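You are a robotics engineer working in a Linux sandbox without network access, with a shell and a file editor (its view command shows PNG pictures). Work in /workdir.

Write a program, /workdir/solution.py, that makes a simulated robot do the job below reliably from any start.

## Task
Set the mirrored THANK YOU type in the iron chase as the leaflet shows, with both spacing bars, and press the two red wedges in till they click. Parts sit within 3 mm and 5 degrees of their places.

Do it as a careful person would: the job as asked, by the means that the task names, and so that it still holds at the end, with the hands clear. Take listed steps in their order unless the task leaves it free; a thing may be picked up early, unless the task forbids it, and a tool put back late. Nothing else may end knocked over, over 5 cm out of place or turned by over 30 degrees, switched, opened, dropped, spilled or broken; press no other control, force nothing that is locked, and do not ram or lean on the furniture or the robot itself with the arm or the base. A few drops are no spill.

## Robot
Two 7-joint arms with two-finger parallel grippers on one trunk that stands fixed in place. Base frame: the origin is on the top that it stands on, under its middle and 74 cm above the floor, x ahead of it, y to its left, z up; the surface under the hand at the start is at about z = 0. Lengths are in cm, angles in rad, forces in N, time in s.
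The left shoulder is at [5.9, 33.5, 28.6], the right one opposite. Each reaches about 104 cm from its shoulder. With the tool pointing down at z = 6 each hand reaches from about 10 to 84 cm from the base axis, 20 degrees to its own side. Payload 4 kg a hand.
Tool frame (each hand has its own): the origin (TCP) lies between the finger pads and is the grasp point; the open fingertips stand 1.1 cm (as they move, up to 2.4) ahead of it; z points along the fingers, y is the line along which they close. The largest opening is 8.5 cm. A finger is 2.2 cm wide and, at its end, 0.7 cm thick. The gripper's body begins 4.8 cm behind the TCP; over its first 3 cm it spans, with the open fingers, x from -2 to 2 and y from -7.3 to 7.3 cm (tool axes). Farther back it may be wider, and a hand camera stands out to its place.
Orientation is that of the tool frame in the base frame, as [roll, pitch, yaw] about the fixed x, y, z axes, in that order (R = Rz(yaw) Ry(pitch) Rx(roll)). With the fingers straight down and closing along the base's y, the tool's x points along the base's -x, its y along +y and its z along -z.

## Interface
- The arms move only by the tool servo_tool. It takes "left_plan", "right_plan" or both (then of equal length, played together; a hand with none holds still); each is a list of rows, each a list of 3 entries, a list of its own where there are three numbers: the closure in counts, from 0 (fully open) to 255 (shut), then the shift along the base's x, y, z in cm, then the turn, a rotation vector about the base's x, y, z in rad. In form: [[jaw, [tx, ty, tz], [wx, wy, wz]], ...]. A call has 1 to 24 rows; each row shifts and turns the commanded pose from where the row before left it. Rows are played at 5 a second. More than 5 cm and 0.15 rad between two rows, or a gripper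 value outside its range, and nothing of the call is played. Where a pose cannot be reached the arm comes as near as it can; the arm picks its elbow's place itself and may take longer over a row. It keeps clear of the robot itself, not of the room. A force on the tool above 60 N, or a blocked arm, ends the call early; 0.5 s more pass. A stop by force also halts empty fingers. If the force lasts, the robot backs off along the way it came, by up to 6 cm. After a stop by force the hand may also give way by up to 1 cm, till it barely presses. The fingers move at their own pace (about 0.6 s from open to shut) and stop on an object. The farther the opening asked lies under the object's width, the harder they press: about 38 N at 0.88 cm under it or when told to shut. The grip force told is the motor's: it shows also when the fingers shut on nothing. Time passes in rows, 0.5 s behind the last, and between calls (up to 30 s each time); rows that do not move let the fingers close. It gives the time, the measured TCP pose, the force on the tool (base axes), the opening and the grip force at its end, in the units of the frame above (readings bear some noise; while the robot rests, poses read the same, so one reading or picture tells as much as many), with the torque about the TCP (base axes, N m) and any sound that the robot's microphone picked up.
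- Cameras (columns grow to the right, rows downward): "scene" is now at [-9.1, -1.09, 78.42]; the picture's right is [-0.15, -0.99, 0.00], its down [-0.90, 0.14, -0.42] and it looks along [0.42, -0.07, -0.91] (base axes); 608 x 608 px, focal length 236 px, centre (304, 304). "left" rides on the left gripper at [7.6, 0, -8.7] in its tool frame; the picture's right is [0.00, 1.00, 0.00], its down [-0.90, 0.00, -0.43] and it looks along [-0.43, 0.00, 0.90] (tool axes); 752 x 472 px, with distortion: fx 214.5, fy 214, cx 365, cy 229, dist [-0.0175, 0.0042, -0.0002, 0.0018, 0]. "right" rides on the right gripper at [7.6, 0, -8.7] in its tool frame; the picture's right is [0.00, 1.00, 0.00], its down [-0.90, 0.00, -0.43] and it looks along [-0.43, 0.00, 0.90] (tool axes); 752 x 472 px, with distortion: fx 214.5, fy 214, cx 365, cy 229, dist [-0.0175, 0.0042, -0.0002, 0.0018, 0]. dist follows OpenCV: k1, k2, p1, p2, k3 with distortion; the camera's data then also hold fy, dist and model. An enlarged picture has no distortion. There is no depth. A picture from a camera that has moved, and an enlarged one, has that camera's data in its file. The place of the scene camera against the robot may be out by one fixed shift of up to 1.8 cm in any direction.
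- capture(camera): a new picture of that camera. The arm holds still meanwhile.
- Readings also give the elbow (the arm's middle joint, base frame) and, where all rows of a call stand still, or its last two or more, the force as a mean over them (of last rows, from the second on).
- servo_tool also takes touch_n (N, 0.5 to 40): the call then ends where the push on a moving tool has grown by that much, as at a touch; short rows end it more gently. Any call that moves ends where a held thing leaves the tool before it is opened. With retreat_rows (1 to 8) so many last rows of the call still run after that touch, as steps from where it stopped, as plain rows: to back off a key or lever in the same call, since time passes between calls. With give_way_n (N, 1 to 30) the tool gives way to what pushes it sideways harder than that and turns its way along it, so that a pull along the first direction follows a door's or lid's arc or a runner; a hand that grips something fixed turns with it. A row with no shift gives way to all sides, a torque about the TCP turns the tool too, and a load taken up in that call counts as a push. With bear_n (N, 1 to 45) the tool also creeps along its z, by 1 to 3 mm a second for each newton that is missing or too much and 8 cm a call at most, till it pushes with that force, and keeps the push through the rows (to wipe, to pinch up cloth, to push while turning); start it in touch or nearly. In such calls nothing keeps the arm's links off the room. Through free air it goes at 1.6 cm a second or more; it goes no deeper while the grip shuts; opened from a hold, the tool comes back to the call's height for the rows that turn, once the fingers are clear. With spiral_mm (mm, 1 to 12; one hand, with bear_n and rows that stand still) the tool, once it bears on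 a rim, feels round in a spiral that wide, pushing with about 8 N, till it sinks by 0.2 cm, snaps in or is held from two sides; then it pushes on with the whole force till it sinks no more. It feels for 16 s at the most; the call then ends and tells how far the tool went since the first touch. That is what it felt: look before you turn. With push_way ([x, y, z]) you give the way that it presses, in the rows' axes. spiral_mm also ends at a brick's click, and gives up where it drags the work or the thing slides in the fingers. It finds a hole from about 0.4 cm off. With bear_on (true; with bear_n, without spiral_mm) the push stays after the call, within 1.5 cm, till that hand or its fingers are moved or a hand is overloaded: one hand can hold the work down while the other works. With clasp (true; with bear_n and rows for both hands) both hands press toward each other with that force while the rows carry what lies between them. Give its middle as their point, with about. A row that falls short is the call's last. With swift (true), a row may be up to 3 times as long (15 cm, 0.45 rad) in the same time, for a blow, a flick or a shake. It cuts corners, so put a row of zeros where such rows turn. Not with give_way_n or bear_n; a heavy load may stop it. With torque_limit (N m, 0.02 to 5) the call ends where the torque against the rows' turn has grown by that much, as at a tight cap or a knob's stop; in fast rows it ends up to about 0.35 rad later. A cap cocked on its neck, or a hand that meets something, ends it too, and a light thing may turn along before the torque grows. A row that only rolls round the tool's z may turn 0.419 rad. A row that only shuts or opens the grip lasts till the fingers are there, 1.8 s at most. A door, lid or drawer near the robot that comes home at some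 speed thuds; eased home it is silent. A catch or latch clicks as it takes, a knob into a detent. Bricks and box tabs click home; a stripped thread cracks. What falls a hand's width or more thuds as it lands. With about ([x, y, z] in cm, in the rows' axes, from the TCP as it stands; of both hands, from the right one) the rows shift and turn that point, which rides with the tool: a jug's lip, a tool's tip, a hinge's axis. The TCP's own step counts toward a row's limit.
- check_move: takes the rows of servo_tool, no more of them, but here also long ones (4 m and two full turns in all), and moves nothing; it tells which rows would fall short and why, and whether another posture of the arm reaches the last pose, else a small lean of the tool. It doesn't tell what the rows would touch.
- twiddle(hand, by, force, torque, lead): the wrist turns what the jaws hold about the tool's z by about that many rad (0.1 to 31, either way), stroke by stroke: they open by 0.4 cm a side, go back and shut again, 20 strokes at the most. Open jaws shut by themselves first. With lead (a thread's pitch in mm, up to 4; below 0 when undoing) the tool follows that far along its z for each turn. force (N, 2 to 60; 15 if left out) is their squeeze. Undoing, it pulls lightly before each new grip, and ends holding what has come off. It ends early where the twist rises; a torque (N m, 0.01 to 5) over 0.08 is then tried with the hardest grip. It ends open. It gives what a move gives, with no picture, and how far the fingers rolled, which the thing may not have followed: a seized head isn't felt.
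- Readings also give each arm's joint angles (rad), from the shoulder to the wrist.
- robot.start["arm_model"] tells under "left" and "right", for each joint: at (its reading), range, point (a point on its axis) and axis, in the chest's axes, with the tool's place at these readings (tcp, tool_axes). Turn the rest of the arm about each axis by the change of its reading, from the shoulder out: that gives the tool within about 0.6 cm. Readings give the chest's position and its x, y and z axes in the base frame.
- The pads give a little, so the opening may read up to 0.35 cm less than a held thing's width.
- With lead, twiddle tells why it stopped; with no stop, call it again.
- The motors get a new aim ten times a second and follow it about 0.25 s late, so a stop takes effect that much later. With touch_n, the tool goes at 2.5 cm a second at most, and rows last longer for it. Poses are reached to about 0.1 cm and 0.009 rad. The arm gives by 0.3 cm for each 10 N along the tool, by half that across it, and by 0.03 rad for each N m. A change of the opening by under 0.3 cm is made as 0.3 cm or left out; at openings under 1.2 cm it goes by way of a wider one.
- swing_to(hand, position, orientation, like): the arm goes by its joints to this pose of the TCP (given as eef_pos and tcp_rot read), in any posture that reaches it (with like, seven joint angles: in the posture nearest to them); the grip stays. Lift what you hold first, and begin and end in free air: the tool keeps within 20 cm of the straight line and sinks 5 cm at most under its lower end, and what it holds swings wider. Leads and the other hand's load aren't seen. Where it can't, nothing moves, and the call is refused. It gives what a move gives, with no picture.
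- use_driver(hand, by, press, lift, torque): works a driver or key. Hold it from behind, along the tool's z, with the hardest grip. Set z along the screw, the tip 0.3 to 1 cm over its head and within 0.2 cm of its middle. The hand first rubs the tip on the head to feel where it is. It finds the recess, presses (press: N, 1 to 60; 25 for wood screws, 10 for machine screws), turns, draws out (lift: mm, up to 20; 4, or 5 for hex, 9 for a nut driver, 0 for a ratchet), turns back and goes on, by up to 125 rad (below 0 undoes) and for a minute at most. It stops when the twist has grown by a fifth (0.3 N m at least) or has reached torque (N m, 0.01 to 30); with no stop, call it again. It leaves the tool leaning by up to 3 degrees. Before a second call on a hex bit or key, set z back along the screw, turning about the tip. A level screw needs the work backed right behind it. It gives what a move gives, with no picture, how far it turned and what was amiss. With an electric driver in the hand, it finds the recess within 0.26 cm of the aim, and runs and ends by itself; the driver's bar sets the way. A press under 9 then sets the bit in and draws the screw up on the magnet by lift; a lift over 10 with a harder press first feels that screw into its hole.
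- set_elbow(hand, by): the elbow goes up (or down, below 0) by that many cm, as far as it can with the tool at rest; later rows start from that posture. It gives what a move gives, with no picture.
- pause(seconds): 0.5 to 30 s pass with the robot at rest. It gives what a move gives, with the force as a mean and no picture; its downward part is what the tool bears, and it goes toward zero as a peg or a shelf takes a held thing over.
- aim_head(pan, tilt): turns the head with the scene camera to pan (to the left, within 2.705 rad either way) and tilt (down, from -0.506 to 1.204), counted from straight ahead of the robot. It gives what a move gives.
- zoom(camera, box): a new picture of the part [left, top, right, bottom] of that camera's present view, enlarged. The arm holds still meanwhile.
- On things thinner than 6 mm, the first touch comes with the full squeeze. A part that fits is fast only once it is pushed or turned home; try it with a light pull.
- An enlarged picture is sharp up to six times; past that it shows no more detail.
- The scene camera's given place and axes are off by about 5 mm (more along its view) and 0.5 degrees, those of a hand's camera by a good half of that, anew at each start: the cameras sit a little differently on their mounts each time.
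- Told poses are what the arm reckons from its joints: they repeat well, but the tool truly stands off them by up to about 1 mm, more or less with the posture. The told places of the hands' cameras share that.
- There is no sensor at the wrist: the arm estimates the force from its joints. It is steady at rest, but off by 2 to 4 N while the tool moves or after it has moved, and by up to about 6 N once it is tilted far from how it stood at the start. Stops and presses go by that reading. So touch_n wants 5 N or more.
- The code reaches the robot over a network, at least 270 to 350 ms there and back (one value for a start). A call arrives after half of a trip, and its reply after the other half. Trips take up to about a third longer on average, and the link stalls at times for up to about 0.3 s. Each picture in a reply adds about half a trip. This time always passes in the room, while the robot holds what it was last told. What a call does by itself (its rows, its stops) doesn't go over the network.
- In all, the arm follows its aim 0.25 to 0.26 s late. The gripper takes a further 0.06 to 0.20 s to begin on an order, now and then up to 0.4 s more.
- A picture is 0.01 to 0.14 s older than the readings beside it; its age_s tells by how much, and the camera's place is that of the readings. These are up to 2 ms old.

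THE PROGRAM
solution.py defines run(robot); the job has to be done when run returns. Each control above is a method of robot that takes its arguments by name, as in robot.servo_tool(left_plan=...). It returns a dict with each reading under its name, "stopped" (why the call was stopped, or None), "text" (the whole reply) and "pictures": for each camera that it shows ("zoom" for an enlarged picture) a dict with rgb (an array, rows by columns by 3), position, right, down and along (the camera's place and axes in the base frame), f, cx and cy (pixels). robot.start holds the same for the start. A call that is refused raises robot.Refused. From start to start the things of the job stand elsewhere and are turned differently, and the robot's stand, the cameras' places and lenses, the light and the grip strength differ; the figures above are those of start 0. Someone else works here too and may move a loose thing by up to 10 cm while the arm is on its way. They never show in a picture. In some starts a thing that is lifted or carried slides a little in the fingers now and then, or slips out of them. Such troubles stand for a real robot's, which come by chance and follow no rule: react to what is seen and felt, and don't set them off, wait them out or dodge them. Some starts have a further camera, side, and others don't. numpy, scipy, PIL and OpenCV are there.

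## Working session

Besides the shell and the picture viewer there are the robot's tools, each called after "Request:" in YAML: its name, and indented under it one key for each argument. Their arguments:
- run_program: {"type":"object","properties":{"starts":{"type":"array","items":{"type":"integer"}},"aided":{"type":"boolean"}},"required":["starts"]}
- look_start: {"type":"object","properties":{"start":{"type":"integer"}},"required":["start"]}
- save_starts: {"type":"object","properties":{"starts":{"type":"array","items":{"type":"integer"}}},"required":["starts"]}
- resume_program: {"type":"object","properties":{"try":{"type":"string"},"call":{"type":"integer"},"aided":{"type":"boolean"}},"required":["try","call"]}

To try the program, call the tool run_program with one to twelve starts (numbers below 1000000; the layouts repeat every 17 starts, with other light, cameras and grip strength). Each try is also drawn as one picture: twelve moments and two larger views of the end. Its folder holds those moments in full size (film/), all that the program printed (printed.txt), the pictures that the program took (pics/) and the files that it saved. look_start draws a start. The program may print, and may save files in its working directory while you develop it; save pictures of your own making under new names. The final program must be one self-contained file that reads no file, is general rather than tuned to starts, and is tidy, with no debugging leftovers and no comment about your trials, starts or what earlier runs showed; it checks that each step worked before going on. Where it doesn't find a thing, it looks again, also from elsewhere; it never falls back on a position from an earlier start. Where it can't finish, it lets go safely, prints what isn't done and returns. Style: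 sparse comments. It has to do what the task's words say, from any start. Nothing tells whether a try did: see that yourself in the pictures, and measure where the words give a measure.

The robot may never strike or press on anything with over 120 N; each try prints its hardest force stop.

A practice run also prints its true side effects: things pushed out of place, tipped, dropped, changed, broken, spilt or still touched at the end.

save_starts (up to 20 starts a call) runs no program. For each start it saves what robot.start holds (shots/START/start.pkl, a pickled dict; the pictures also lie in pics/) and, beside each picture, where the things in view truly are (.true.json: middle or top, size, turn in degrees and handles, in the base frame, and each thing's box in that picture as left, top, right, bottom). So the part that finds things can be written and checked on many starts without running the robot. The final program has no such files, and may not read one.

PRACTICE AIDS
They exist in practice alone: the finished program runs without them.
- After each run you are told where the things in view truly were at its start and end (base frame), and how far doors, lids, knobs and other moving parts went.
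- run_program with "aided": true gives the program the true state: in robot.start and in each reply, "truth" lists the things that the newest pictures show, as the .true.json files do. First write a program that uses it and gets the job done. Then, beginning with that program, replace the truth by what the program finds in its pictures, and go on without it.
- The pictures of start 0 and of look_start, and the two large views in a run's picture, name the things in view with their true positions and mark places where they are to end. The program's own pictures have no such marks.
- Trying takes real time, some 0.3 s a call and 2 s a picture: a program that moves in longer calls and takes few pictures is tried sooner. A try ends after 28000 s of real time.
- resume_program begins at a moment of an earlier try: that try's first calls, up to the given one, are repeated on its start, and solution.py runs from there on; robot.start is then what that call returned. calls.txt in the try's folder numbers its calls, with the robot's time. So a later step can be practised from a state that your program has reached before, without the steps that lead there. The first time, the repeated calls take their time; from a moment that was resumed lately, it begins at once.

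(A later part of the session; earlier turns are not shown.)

Request:
run_program:
  starts: [5]

```text
start 5: the program ran to its end; ended at 168 s after 164 calls; force stops 0; side effects: none; picture: runs/006_start5/film.png
truly, at the start (base frame, cm): iron chase middle [16.4, -18.2, 0.9], turned 88.0 degrees; letter t block middle [40.8, -30.8, 1.2], turned 62.0 degrees; letter h block middle [41.6, -5.9, 1.2], turned 165.0 degrees; letter a block middle [32.7, -17.4, 1.2], turned 175.0 degrees; letter n block middle [24.8, 2.1, 1.2], turned -8.0 degrees; letter k block middle [14.1, 13.7, 1.2], turned 69.0 degrees; star block middle [46.9, 3.4, 1.2], turned 134.0 degrees; letter y block middle [24.9, -5.7, 1.2], turned 115.0 degrees; letter o block middle [40.0, 5.1, 1.2], turned -131.0 degrees; letter u block middle [44.6, -18.0, 1.2], turned 133.0 degrees; heart block middle [27.8, 29.8, 1.2], turned -147.0 degrees; spacing bar middle [29.1, 15.0, 0.7], turned -152.0 degrees; spacing bar middle [44.9, 19.2, 0.7], turned 69.0 degrees; red wedge middle [23.2, -31.5, 1.1], turned -118.0 degrees; red wedge middle [39.0, -22.1, 1.1], turned 142.0 degrees; stamp handle middle [42.0, -39.0, 3.8], turned 90.0 degrees
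truly, at the end (base frame, cm): iron chase middle [16.4, -18.2, 0.9], turned 88.0 degrees; letter t block middle [40.8, -30.8, 1.2], turned 62.0 degrees; letter h block middle [41.6, -5.9, 1.2], turned 165.0 degrees; letter a block middle [32.7, -17.4, 1.2], turned 175.0 degrees; letter n block middle [24.8, 2.1, 1.2], turned -8.0 degrees; letter k block middle [14.1, 13.7, 1.2], turned 69.0 degrees; star block middle [46.9, 3.4, 1.2], turned 134.0 degrees; letter y block middle [24.9, -5.7, 1.2], turned 115.0 degrees; letter o block middle [40.0, 5.1, 1.2], turned -131.0 degrees; letter u block middle [44.6, -18.0, 1.2], turned 133.0 degrees; heart block middle [27.8, 29.8, 1.2], turned -147.0 degrees; spacing bar middle [29.1, 15.0, 0.7], turned -152.0 degrees; spacing bar middle [44.9, 19.2, 0.7], turned 69.0 degrees; red wedge middle [23.2, -31.5, 1.1], turned -118.0 degrees; red wedge middle [39.0, -22.1, 1.1], turned 142.0 degrees; leaflet middle [62.2, -4.5, 13.3], turned -91.0 degrees
]
12 ['.', '.', '.', '.', '.', '.', '.', 'X']
15 ['.', '.', '.', '.', '.', '.', '.', 'X']
18 ['.', '.', '.', '.', '.', '.', '.', '.']
tip 8.52 8.52 1.07 [-1.   1.4  1.7] [0.3 0.6 1.3] 1.07 [0.3 0.4 1.2] stopped in row 10 (left hand): the force on the tool changed by as much as was asked; the commanded pose now lies on the row's line, as far along as the tool got
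tip 6 5.88 1.91 [-1.1  1.5  0.3] [-0.5  1.6  1.5] 1.91 [-0.6  1.6  1.3] stopped in row 8 (left hand): the force on the tool changed by as much as was asked; the commanded pose now lies on the row's line, as far along as the tool got
tip 4.2 4.2 2.23 [ 0.2  1.7 -0.5] [0.3 1.8 1.1] 2.23 [0.5 1.7 0.8] stopped in row 11 (left hand): the force on the tool changed by as much as was asked; the commanded pose now lies on the row's line, as far along as the tool got
tip 3.3 3.28 2.33 [ 0.3  0.9 -0.7] [0.1 2.  0.3] 2.33 [0.2 2.1 0.1] stopped in row 11 (left hand): the force on the tool changed by as much as was asked; the commanded pose now lies on the row's line, as far along as the tool got
tip 1.5 1.48 2.44 [ 0.4  2.1 -2.4] [-0.6  1.5  0.7] 2.44 [-0.5  1.4  0.5] stopped in row 11 (left hand): the force on the tool changed by as much as was asked; the commanded pose now lies on the row's line, as far along as the tool got
tip 0 0.0 2.38 [ 0.7  1.7 -2.8] [1.  2.4 0.4] 2.38 [0.9 2.4 0.2] stopped in row 12 (left hand): the force on the tool changed by as much as was asked; the commanded pose now lies on the row's line, as far along as the tool got
[[0.0, 0.9, -1.0, 7], [-0.2, -0.4, 0.7, 10], [-0.4, -0.3, -0.4, 7], [0.9, 0.6, 0.6, 6]] down [-0.2 -0.  -0.2] [-6. -2. -4.]
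[[0.0, 0.3, 1.3, 7], [0.3, -0.9, -1.2, 6], [-0.3, 0.1, -0.1, 8], [-0.3, -0.0, -0.1, 7]] down [ 0.1  0.1 -0.4] [ 2. -7.  0.]
[[0.2, -0.0, 0.8, 4], [-0.2, 0.2, -0.6, 4], [-0.1, 0.1, -0.5, 4], [-0.0, 0.4, 0.7, 6]] down [ 0.4  0.1 -0.6] [2. 3. 1.]
[[0.2, 0.4, 0.3, 3], [0.6, -0.1, 0.2, 2], [-1.0, -0.8, -0.0, 2], [0.4, 0.4, 0.1, 11]] down [-0.1  0.4  0.3] [ 1. -2.  0.]
[[-0.6, -1.0, 0.6, 9], [0.2, 0.4, -0.2, 6], [0.2, 0.7, -0.4, 4], [0.1, -0.3, 0.0, 2]] down [-0.3 -0.1 -0.8] [-2. -2.  1.]
[[-0.6, 0.6, 0.3, 8], [0.6, -0.6, 0.6, 4], [-0.7, 0.3, -0.5, 8], [0.5, 0.5, 0.5, 8]] down [ 0.  -0.4  0.5] [-2.  0. -1.]
[[-0.2, 0.8, -0.7, 9], [-0.1, -0.8, 0.9, 3], [0.0, 0.5, -0.5, 3], [-0.2, -0.7, -0.3, 3]] down [-0.9  0.1  0.1] [ 5. -3.  2.]
[[0.5, 0.3, -0.2, 8], [-0.0, 0.2, -0.1, 9], [-0.6, 0.3, 0.2, 5], [0.6, -0.8, 0.5, 6]] down [-0.  -0.1  0.7] [-2. -3. -4.]
```

```bash
cd /workdir; head -22 runs/006_start5/printed.txt | cut -c1-250; ls runs/006_start5/pics
```

```text
[ 5.98 32.99 28.58] 42.08106581349859 31.441606193068445 30.950006462034867 1.0 -1.0
 t 0.0 [45.25  8.25 30.95] [ 0.31  0.41 -0.38  1.37  0.15  1.4   2.45] [ 0.56  0.38  0.    1.38 -0.    1.38  2.58] [0. 0. 0.] 8.52 None
 t 0.0 [ 40.42 -36.29  29.58] [-2.25 -0.74 -1.29  1.75 -0.7   1.63 -2.12] [-0.1   0.11  0.    1.78 -0.    1.25 -3.04] [0. 0. 0.] 8.52 None
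 t 7.0 [ 36.   -32.94  41.95] [-1.8   0.03 -1.79  1.51  0.02  1.64  0.01] [ 0.   -0.03  0.    1.53 -0.    1.64 -0.  ] [ 0.1  0.  -1.4] 8.52 None
swing t 12.6 [ 35.98 -33.04  42.02] [-1.76  0.02 -1.74  1.5   0.02  1.64  0.02] [ 0.   -0.03  0.    1.53  0.    1.65 -0.  ] [ 0.1  0.4 -0.7] 8.52 None
 t 15.6 [ 27.99 -60.92  34.96] [-1.91  0.36 -1.38  1.58  0.35  1.49 -0.39] [-0.9   0.1   0.    1.61 -0.    1.42  0.  ] [ 1.4  0.3 -0.6] 8.52 None
 t 20.6 [34.98  8.02 29.94] [ 0.67  0.2  -0.04  1.67  0.01  1.28 -0.02] [ 0.71  0.19  0.    1.67  0.    1.28 -0.01] [ 1.5  1.6 -0.2] 8.52 None
elbow t 21.7 [35.    8.02 29.95] [ 0.67  0.2  -0.04  1.66  0.01  1.28 -0.02] [ 0.71  0.19  0.    1.67  0.    1.28 -0.01] [1.6 1.5 0. ] 8.52 None
 t 24.6 [24.95  4.95 22.02] [ 1.55  0.12  0.14  2.19  0.65  0.85 -1.84] [ 1.42  0.12  0.    2.19  0.66  0.87 -1.86] [2.3 1.1 0.6] 8.52 None
 t 27.3 [35.08 -2.   11.92] [ 0.86  0.56 -0.03  1.75  0.03  0.83 -0.9 ] [ 0.88  0.56  0.    1.75  0.    0.83 -0.88] [0.1 2.5 0.4] 8.52 None
psi 0
6 ['X', 'X', 'X', 'X', 'X', '.', '.', 'X']
9 ['.', '.', '.', '.', '.', '.', '.', 'X']
12 ['.', '.', '.', '.', '.', '.', '.', 'X']
15 ['.', '.', '.', '.', '.', '.', '.', '.']
18 ['.', '.', '.', '.', '.', '.', '.', '.']
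psi -1.57
6 ['X', 'X', 'X', 'X', 'X', '.', '.', 'X']
9 ['.', 'X', 'X', 'X', '.', '.', '.', 'X']
12 ['.', '.', '.', '.', '.', '.', '.', 'X']
15 ['.', '.', '.', '.', '.', '.', '.', 'X']
18 ['.', '.', '.', '.', '.', '.', '.', '.']
000_left.json
000_left.png
000_right.json
000_right.png
000_scene.json
000_scene.png
011_zoom.json
011_zoom.png
```

```bash
cd /workdir && ls -la . src dev runs && cat src/a_base.py src/b_shapes.py
```

```text
.:
total 13612
drwxr-xr-x  8 agent agent    4096 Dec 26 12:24 .
drwxr-xr-x 22 root  root     4096 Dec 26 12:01 ..
drwxr-xr-x  2 agent agent    4096 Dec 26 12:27 dev
-rw-r--r--  1 agent agent     752 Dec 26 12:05 ov.py
-rw-r--r--  1 agent agent 5325428 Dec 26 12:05 ov0.png
-rw-r--r--  1 agent agent 4794315 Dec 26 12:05 ov1.png
drwxr-xr-x  2 agent agent    4096 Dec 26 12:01 pics
drwxr-xr-x  6 agent agent    4096 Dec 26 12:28 runs
drwxr-xr-x 39 agent agent    4096 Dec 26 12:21 shots
-rw-r--r--  1 agent agent   28036 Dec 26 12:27 solution.py
drwxr-xr-x  2 agent agent    4096 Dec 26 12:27 src
drwxr-xr-x  3 agent agent    4096 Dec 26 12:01 start0
-rw-r--r--  1 agent agent 1785097 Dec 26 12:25 t.png
-rw-r--r--  1 agent agent 1958316 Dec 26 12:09 t2.png

dev:
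total 30236
drwxr-xr-x 2 agent agent     4096 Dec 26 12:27 .
drwxr-xr-x 8 agent agent     4096 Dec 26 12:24 ..
-rw-r--r-- 1 agent agent     1020 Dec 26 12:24 P.py
-rw-r--r-- 1 agent agent 30893567 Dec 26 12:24 blocks.pkl
-rw-r--r-- 1 agent agent      877 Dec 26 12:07 e1.py
-rw-r--r-- 1 agent agent     1259 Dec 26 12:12 e2.py
-rw-r--r-- 1 agent agent     1987 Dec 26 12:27 e3.py
-rw-r--r-- 1 agent agent      958 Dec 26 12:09 g1.py
-rw-r--r-- 1 agent agent     4003 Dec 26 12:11 g2.py
-rw-r--r-- 1 agent agent      962 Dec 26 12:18 g3.py
-rw-r--r-- 1 agent agent      826 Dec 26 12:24 g4.py
-rw-r--r-- 1 agent agent     1648 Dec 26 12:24 g5.py
-rw-r--r-- 1 agent agent     1379 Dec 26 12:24 g6.py
-rw-r--r-- 1 agent agent     1392 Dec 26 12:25 g7.py
-rw-r--r-- 1 agent agent      608 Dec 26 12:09 mont.py
-rw-r--r-- 1 agent agent      287 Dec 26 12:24 mounts.pkl
-rw-r--r-- 1 agent agent     2393 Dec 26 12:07 xlib.py

runs:
total 24
drwxr-xr-x 6 agent agent 4096 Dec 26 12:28 .
drwxr-xr-x 8 agent agent 4096 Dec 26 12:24 ..
drwxr-xr-x 4 agent agent 4096 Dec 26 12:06 002_start4
drwxr-xr-x 4 agent agent 4096 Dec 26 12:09 003_start4
drwxr-xr-x 4 agent agent 4096 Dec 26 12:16 004_start13
drwxr-xr-x 4 agent agent 4096 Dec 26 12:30 006_start5

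src:
total 44
drwxr-xr-x 2 agent agent 4096 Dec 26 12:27 .
drwxr-xr-x 8 agent agent 4096 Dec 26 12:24 ..
-rw-r--r-- 1 agent agent 1728 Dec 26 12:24 a_base.py
-rw-r--r-- 1 agent agent 6242 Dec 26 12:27 b_shapes.py
-rw-r--r-- 1 agent agent 9506 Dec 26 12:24 c_vision.py
-rw-r--r-- 1 agent agent 8573 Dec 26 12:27 e_arm.py
"""Set the mirrored THANK YOU type in the iron chase and lock it with the two wedges.

Lengths are in cm and angles in rad. Poses are 4 x 4 matrices.
"""
import itertools
import math

import cv2
import numpy as np
from numpy.lib.stride_tricks import sliding_window_view
from scipy.ndimage import gaussian_filter1d
from scipy.optimize import least_squares
from scipy.spatial.transform import Rotation

UP = np.array([0.0, 0.0, 1.0])


# ---------------------------------------------------------------- geometry

def turn(vector):
    return cv2.Rodrigues(np.array(vector, float))[0]


def rotvec(matrix):
    return Rotation.from_matrix(matrix).as_rotvec()


def pose(place=(0, 0, 0), axes=None, yaw=0.0):
    result = np.eye(4)
    result[:3, :3] = turn(UP * yaw) if axes is None else axes
    result[:3, 3] = place
    return result


def offset(six):
    return pose(six[:3], turn(six[3:6]))


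def shifted(frame, by):
    return pose(frame[:3, 3] + by, frame[:3, :3])


def inverse(frame):
    return pose(-frame[:3, :3].T @ frame[:3, 3], frame[:3, :3].T)


def carry(frame, points):
    return np.asarray(points, float) @ frame[:3, :3].T + frame[:3, 3]


def heading(frame):
    return math.atan2(frame[1, 0], frame[0, 0])


def wrap(angle):
    return (angle + math.pi) % math.tau - math.pi


def gap(first, second):
    return float(np.linalg.norm(first[:2, 3] - second[:2, 3]))


def rectangle(width, depth):
    return np.array([[-1, -1], [1, -1], [1, 1], [-1, 1]]) * [width / 2, depth / 2]


def box(xs, ys, zs):
    return np.array(list(itertools.product(xs, ys, zs)), float)


def lifted(points, z):
    points = np.asarray(points, float)
    return np.concatenate([points, np.full(points.shape[:-1] + (1,), z)], -1)


# ---------------------------------------------------------------- the things

# Each kind of edge has a tone (a mix of log colours) that rises toward its inside.
WARM, GLYPH, IRON, CREASE = range(4)
TONES = np.float32([[1, -0.5, -0.5], [-1.4, 0.5, 0.5], [0, -1, 0], [0.34, 0.33, 0.33]])
EDGE_FLOOR = np.float32([0.015, 0.025, 0.03, 0.02])
EDGE_WEIGHT = np.float32([1.0, 1.0, 1.0, 0.4])
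MOUNT_SLACK = np.array([0.1, 0.1, 0.1, 0.002, 0.002, 0.002])
ON_TABLE = np.array([1, 1, 1e-3, 1e-4, 1e-4, 0.2])
ROUGH = np.array([1, 1, 0.5, 0.015, 0.015, 0.2])

FLOOR, RIM = 0.8, 1.8
INNER_X, HEAD_Y, TONGUE_Y, NOTCH_Y = 6.53, 6.29, -5.48, -6.28
NOTCH_X = (1.97, 5.03)
BLOCK_DEPTH, SHOULDER, TYPE_HIGH = 3.4, 2.0, 2.25


class Prism:
    """Upright walls over closed outlines that have their material on the left."""

    def __init__(self, outlines, low, high, kind, spacing, walls=True, trim=0.06, taper=0.0):
        self.outlines = [np.array(o, float) for o in outlines]
        self.low, self.high, self.kind, self.walls, self.taper = low, high, kind, walls, taper
        points, ways = [], []
        for outline in self.outlines:
            for a, b in zip(outline, np.roll(outline, -1, 0)):
                length = np.linalg.norm(b - a)
                count = max(1, round((length - 2 * trim) / spacing))
                along = trim + (np.arange(count) + 0.5) / count * (length - 2 * trim)
                points += [a + (b - a) * s / length for s in along]
                ways += [(b - a) / length] * count
        self.points, self.ways = np.array(points), np.array(ways)
        self.cover = np.zeros((360, 360), np.uint8)
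        cv2.fillPoly(self.cover, [np.int32(o * 20 + 180.5) for o in self.outlines], 1)
        self.cover = cv2.erode(self.cover, np.ones((3, 3), np.uint8))

    def hides(self, points, eye):
        share = (self.high - points[:, 2:]) / (eye[2] - points[:, 2:])
        index = np.clip((points[:, :2] + share * (eye - points)[:, :2]) * 20 + 180.5, 0, 359).astype(int)
        return (share[:, 0] > 1e-6) & (self.cover[index[:, 1], index[:, 0]] > 0)

    def edges(self, eye):
        sight = eye[:2] - self.points
        facing = (sight[:, 0] * self.ways[:, 1] - sight[:, 1] * self.ways[:, 0]) / (eye[2] - self.high)
        points = lifted(self.points, self.high)
        points[facing > 0, 2] = self.low
        if self.taper:
            foot = facing > self.taper / self.low
            points[foot] = lifted(self.points[foot] - self.taper * self.ways[foot, ::-1] * [1, -1], 0)
        ways, kinds = lifted(self.ways, 0), np.full(len(points), self.kind)
        crease = (facing * (self.high - self.low) > 0.25) & self.walls
        return (np.r_[points, lifted(self.points[crease], self.high)], np.r_[ways, ways[crease]],
                np.r_[kinds, np.full(crease.sum(), CREASE)])


class Shape:
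    def __init__(self, name, size, prisms, symmetry=1, least_seen=0.6):
        self.name, self.size, self.prisms = name, np.array(size), prisms
        self.symmetry, self.least_seen = symmetry, least_seen
        self.height = size[2]
        self.radius = math.hypot(size[0], size[1]) / 2
        self.corners = box((-size[0] / 2, size[0] / 2), (-size[1] / 2, size[1] / 2), (0, size[2]))

    def edges(self, eye):
        points, ways, kinds = (np.concatenate(part) for part in zip(*(p.edges(eye) for p in self.prisms)))
        keep = ~np.any([p.hides(points, eye) for p in self.prisms], 0)
        return points[keep], ways[keep], kinds[keep]


def chase_shape():
    near, far = NOTCH_X
    side = [(INNER_X, HEAD_Y), (INNER_X, TONGUE_Y), (far, TONGUE_Y), (far, NOTCH_Y), (near, NOTCH_Y), (near, TONGUE_Y)]
    opening = side + [(-x, y) for x, y in side[::-1]]
    iron = Prism([rectangle(16.0, 15.4), opening], FLOOR, RIM, IRON, 0.25, trim=0.15)
    return Shape("chase", (16.8, 16.2, RIM), [iron], least_seen=0.25)


def mirrored(half):
    return half + [(-x, y) for x, y in half[::-1] if x]


def spun(half):
    return half + [(-x, -y) for x, y in half]


def bowl(x, y, radius):
    return [(x - radius * (1 - math.sin(a)), y + radius * (1 - math.cos(a))) for a in np.linspace(0, math.pi / 2, 5)]


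def ring(x, y, radius):
    lower = bowl(x, -y, radius)
    return mirrored(lower + [(u, -v) for u, v in lower[::-1]])


def block_shape(name, width, *outlines, symmetry=1):
    body = Prism([rectangle(width, BLOCK_DEPTH)], 0, SHOULDER, WARM, 0.16)
    face = Prism(outlines, SHOULDER, TYPE_HIGH, GLYPH, 0.14, walls=False)
    return Shape(name, (width, BLOCK_DEPTH, TYPE_HIGH), [body, face], symmetry)


CHASE = chase_shape()
BLOCKS = {shape.name: shape for shape in (
    block_shape("T", 2.36, mirrored([(0.3, -1.5), (0.3, 0.9), (1.01, 0.9), (1.01, 1.5)])),
    block_shape("H", 2.61, mirrored([(0.53, -0.3), (0.53, -1.5), (1.13, -1.5), (1.13, 1.5), (0.53, 1.5), (0.53, 0.3)]),
                symmetry=2),
    block_shape("A", 2.81, mirrored([(0.48, -0.96), (0.63, -1.5), (1.24, -1.5), (0.41, 1.5)]),
                [(0, 0.73), (0.33, -0.45), (-0.33, -0.45)]),
    block_shape("N", 2.69, spun([(0.57, 0.38), (0.57, -1.5), (1.17, -1.5), (1.17, 1.5), (0.55, 1.5)]), symmetry=2),
    block_shape("K", 2.46, [(1.07, -1.5), (1.07, 1.5), (0.47, 1.5), (0.47, 0.27), (-0.44, 1.5), (-1.1, 1.5),
                            (-0.3, 0.28), (-1.1, -1.5), (-0.47, -1.5), (0.11, -0.3), (0.47, -0.79), (0.47, -1.5)]),
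    block_shape("star", 2.5, [(r * math.sin(a), r * math.cos(a) - 0.1) for r, a in
                              zip(itertools.cycle((1.13, 0.48)), -np.arange(10) * math.pi / 5)]),
    block_shape("Y", 2.76, mirrored([(0.3, -1.5), (0.3, -0.2), (1.25, 1.5), (0.59, 1.5), (0, 0.5)])),
    block_shape("O", 2.63, ring(1.15, 1.5, 0.84), ring(0.55, 0.9, 0.24)[::-1], symmetry=2),
    block_shape("U", 2.44, mirrored(bowl(1.05, -1.5, 0.84) + [(1.05, 1.5), (0.45, 1.5)] + bowl(0.45, -0.9, 0.24)[::-1])),
    block_shape("heart", 2.6, mirrored([(0, -1.12), (0.2, -0.81), (0.94, 0), (1.08, 0.42), (0.94, 0.85),
                                         (0.57, 1.05), (0.22, 0.95), (0, 0.69)])),
)}
BAR = Shape("bar", (12.93, 1.6, 1.3), [Prism([rectangle(12.93, 1.6)], 0, 1.3, WARM, 0.2)], 2)
WEDGE = Shape("wedge", (3.0, 2.4, 2.2), [Prism([rectangle(3.0, 2.4)], 0.9, 2.2, WARM, 0.12, taper=0.2)], 2)
```

```bash
cd /workdir && cat src/c_vision.py
```

```text
# ---------------------------------------------------------------- pictures

class Picture:
    def __init__(self, data, mount=np.zeros(6)):
        self.rgb = data["rgb"].astype(np.float32)
        axes = Rotation.from_matrix(np.stack([data[k] for k in ("right", "down", "along")], 1))
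        self.told = pose(data["position"], axes.as_matrix())
        self.camera = self.told @ offset(mount)
        self.focal = data["f"]
        self.centre = np.array([data["cx"], data["cy"]]) - 0.5
        self.size = np.array(self.rgb.shape[1::-1])
        self.fingers = np.zeros(self.rgb.shape[:2], np.uint8)

    @property
    def eye(self):
        return self.camera[:3, 3]

    def project(self, points, camera=None):
        local = carry(inverse(self.camera if camera is None else camera), points)
        return local[..., :2] / np.maximum(local[..., 2:], 1e-3) * self.focal + self.centre

    def scale(self, point):
        return self.focal / np.linalg.norm(point - self.eye)

    def sample(self, pixels, image=None):
        pixels = np.clip(pixels, -9, 9999).astype(np.float32)
        return cv2.remap(self.rgb if image is None else image, pixels, None, cv2.INTER_LINEAR,
                         borderMode=cv2.BORDER_REPLICATE)

    def mask(self, solids):
        hidden = self.fingers.copy()
        for corners in solids:
            pixels = np.clip(self.project(corners), -3e4, 3e4).astype(np.int32)
            cv2.fillConvexPoly(hidden, cv2.convexHull(pixels), 1)
        return hidden

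    def shows(self, pixels, hidden=None, border=4):
        inside = np.all((pixels >= border) & (pixels < self.size - border), -1)
        index = np.clip(pixels, 0, self.size - 1).astype(int)
        hidden = self.fingers if hidden is None else hidden
        return inside & (hidden[index[..., 1], index[..., 0]] == 0)

    def plan_view(self, plane, half, cell):
        """Resample the square round a plane's origin as seen from straight above it."""
        steps = np.arange(-half, half + 1) * cell
        pixels = self.project(carry(plane, lifted(np.stack(np.meshgrid(steps, steps), -1), 0)))
        blur = 0.4 * cell * self.scale(plane[:3, 3])
        source = cv2.GaussianBlur(self.rgb, (0, 0), blur) if blur > 0.6 else self.rgb
        return self.sample(pixels, source), pixels


def tones(rgb):
    return np.log(rgb + 12) @ TONES.T


def coarse_match(picture, shapes, guess, reach, swing, cell=0.1, hidden=None):
    """Slide and turn each shape's outline over the picture. Gives (score, shape, pose), best first."""
    level = shapes[0].height
    plane = guess @ pose((0, 0, level))
    slide = int(math.ceil(reach / cell))
    half = slide + int((max(s.radius for s in shapes) + 2.5) / cell)
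    view, pixels = picture.plan_view(plane, half, cell)
    seen = picture.shows(pixels, hidden)
    tone = cv2.GaussianBlur(tones(view), (0, 0), 0.8)
    slope = np.stack([cv2.Sobel(tone, -1, 1, 0), cv2.Sobel(tone, -1, 0, 1)], -1) / 8
    slope /= np.linalg.norm(slope, axis=-1, keepdims=True) + EDGE_FLOOR[:, None]
    angles = np.arange(24) * math.tau / 24
    fit = np.einsum("yxkd,db->kbyx", slope, np.float32([np.cos(angles), np.sin(angles)]))
    fit[CREASE] = np.abs(fit[CREASE])
    fit = np.where(seen, np.maximum(fit, 0) ** 2, np.float32(0.2)).astype(np.float32)
    windows = sliding_window_view(fit, (2 * slide + 1,) * 2, (2, 3))
    eye = carry(inverse(guess), picture.eye)
    found = []
    for shape in shapes:
        span = min(swing, math.pi / shape.symmetry)
        count = 2 * int(math.ceil(span * shape.radius / (1.6 * cell))) + 1
        best = (-1.0, shape, guess)
        for yaw in np.linspace(-span, span, count):
            frame = pose(yaw=yaw)
            points, tangents, kinds = shape.edges(carry(inverse(frame), eye))
            keep = np.linspace(0, len(points) - 1, min(len(points), 110)).astype(int)
            ends = carry(frame, [points[keep], points[keep] + 0.01 * tangents[keep]])
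            flat = eye[:2] + (ends[..., :2] - eye[:2]) * (eye[2] - level) / (eye[2] - ends[..., 2:])
            way = flat[1] - flat[0]
            bins = np.rint(np.arctan2(way[:, 0], -way[:, 1]) * 24 / math.tau).astype(int) % 24
            at = np.clip(np.rint(flat[0] / cell).astype(int) + half - slide, 0, 2 * (half - slide))
            score = np.tensordot(EDGE_WEIGHT[kinds[keep]], windows[kinds[keep], bins, at[:, 1], at[:, 0]], 1)
            score /= EDGE_WEIGHT[kinds[keep]].sum()
            row, column = np.unravel_index(score.argmax(), score.shape)
            if score[row, column] > best[0]:
                place = ((column - slide) * cell, (row - slide) * cell, 0)
                best = (float(score[row, column]), shape, guess @ pose(place, yaw=yaw))
        found.append(best)
    return sorted(found, key=lambda item: -item[0])


def trace_edges(picture, shape, frame, reach, hidden):
    """Look for each model edge point along its normal in the picture."""
    points, tangents, kinds = shape.edges(carry(inverse(frame), picture.eye))
    pixels = picture.project(carry(frame, points))
    keep = picture.shows(pixels, hidden)
    if keep.sum() < 8:
        return None
    points, tangents, kinds, pixels = points[keep], tangents[keep], kinds[keep], pixels[keep]
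    way = picture.project(carry(frame, points + 0.01 * tangents)) - pixels
    way /= np.linalg.norm(way, axis=1, keepdims=True) + 1e-9
    inward = way[:, ::-1] * [1, -1]
    steps = np.arange(-int(2 * reach) - 6, int(2 * reach) + 7) / 2
    lines = pixels[:, None] + steps[:, None] * inward[:, None]
    spread = np.clip(0.03 * picture.scale(frame[:3, 3]), 0.5, 2.5)
    profile = np.mean([picture.sample(lines + k * spread * way[:, None]) for k in (-1, -0.5, 0, 0.5, 1)], 0)
    strength = np.linalg.norm(gaussian_filter1d(profile, 1.6, 1, order=1), axis=2)
    strength /= np.sqrt(profile.mean((1, 2))[:, None] + 10)
    rise = gaussian_filter1d(tones(profile), 3.0, 1, order=1)[np.arange(len(kinds)), :, kinds]
    gate = np.where(kinds[:, None] == CREASE, 1, np.clip(rise / 0.008, 0, 1))
    peak = (strength >= np.roll(strength, 1, 1)) & (strength > np.roll(strength, -1, 1))
    merit = np.sqrt(strength) * gate * peak * np.exp(-0.5 * (steps / reach) ** 2) * (np.abs(steps) <= reach)
    best, rows = np.clip(merit.argmax(1), 1, len(steps) - 2), np.arange(len(kinds))
    before, top, after = (strength[rows, best + k] for k in (-1, 0, 1))
    shift = steps[best] + 0.25 * (before - after) / np.minimum(before - 2 * top + after, -1e-6)
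    hit = (merit[rows, best] > 0) & (top * gate[rows, best] > 0.07)
    return dict(points=points[hit], pixels=(pixels + shift[:, None] * inward)[hit], normals=inward[hit],
                kinds=kinds[hit], tried=kinds)


def edge_errors(picture, frame, edges, camera=None):
    return np.sum((picture.project(carry(frame, edges["points"]), camera) - edges["pixels"]) * edges["normals"], 1)


class Sighting:
    def __init__(self, shape, frame, support, picture, edges):
        self.shape, self.pose, self.support, self.picture, self.edges = shape, frame, support, picture, edges


def fine_fit(picture, shape, guess, slack, hidden=None, start=None, first=0.16):
    """Fit a pose to the picture's edges; slack is how far it may stray from the guess, in six axes."""
    scale = picture.scale(guess[:3, 3])
    change = np.zeros(6)
    if start is not None:
        lead = inverse(guess) @ start
        change = np.r_[lead[:3, 3], rotvec(lead[:3, :3])]
    for reach in (first, 0.6 * first, 0.06, 0.04):
        reach = max(reach * scale, 1.6)
        edges = trace_edges(picture, shape, guess @ offset(change), reach, hidden)
        if edges is None or len(edges["points"]) < 8:
            return Sighting(shape, guess, 0.0, picture, None)
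        for _ in range(4):
            errors = edge_errors(picture, guess @ offset(change), edges)
            slopes = np.stack([edge_errors(picture, guess @ offset(change + 1e-4 * e), edges) - errors
                               for e in np.eye(6)], 1) / 1e-4
            weights = EDGE_WEIGHT[edges["kinds"]] / (1 + (errors / (0.3 * reach)) ** 2) / max(1, 0.3 * reach) ** 2
            stiffness = 1 / np.square(slack)
            change -= np.linalg.solve(slopes.T * weights @ slopes + np.diag(stiffness),
                                      slopes.T @ (weights * errors) + stiffness * change)
    frame = guess @ offset(change)
    close = np.abs(edge_errors(picture, frame, edges)) < max(0.9, 0.022 * scale)
    support = EDGE_WEIGHT[edges["kinds"][close]].sum() / EDGE_WEIGHT[edges["tried"]].sum()
    total = len(shape.edges(carry(inverse(frame), picture.eye))[0])
    support *= min(1.0, len(edges["tried"]) / (shape.least_seen * total))
    return Sighting(shape, frame, float(support), picture, edges)


def fit_mount(sightings, mount):
    """Find how a hand camera sits on its mount from several sightings of one thing at rest."""
    first = sightings[0].pose
    rest = pose([*first[:2, 3], 0], yaw=heading(first))

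    def errors(x):
        frame = rest @ offset([x[6], x[7], x[8], 0, 0, x[9]])
        parts = [edge_errors(s.picture, frame, s.edges, s.picture.told @ offset(x[:6])) for s in sightings]
        soft = np.concatenate(parts)
        soft = np.sign(soft) * np.sqrt(np.log1p(soft ** 2) + 0.01 * np.abs(soft))
        return np.r_[soft, x[:6] / MOUNT_SLACK, x[8] / 0.005]

    x = least_squares(errors, np.r_[mount, np.zeros(4)], x_scale=np.r_[MOUNT_SLACK, 0.1, 0.1, 0.1, 0.01]).x
    return x[:6], rest @ offset([x[6], x[7], x[8], 0, 0, x[9]])
```

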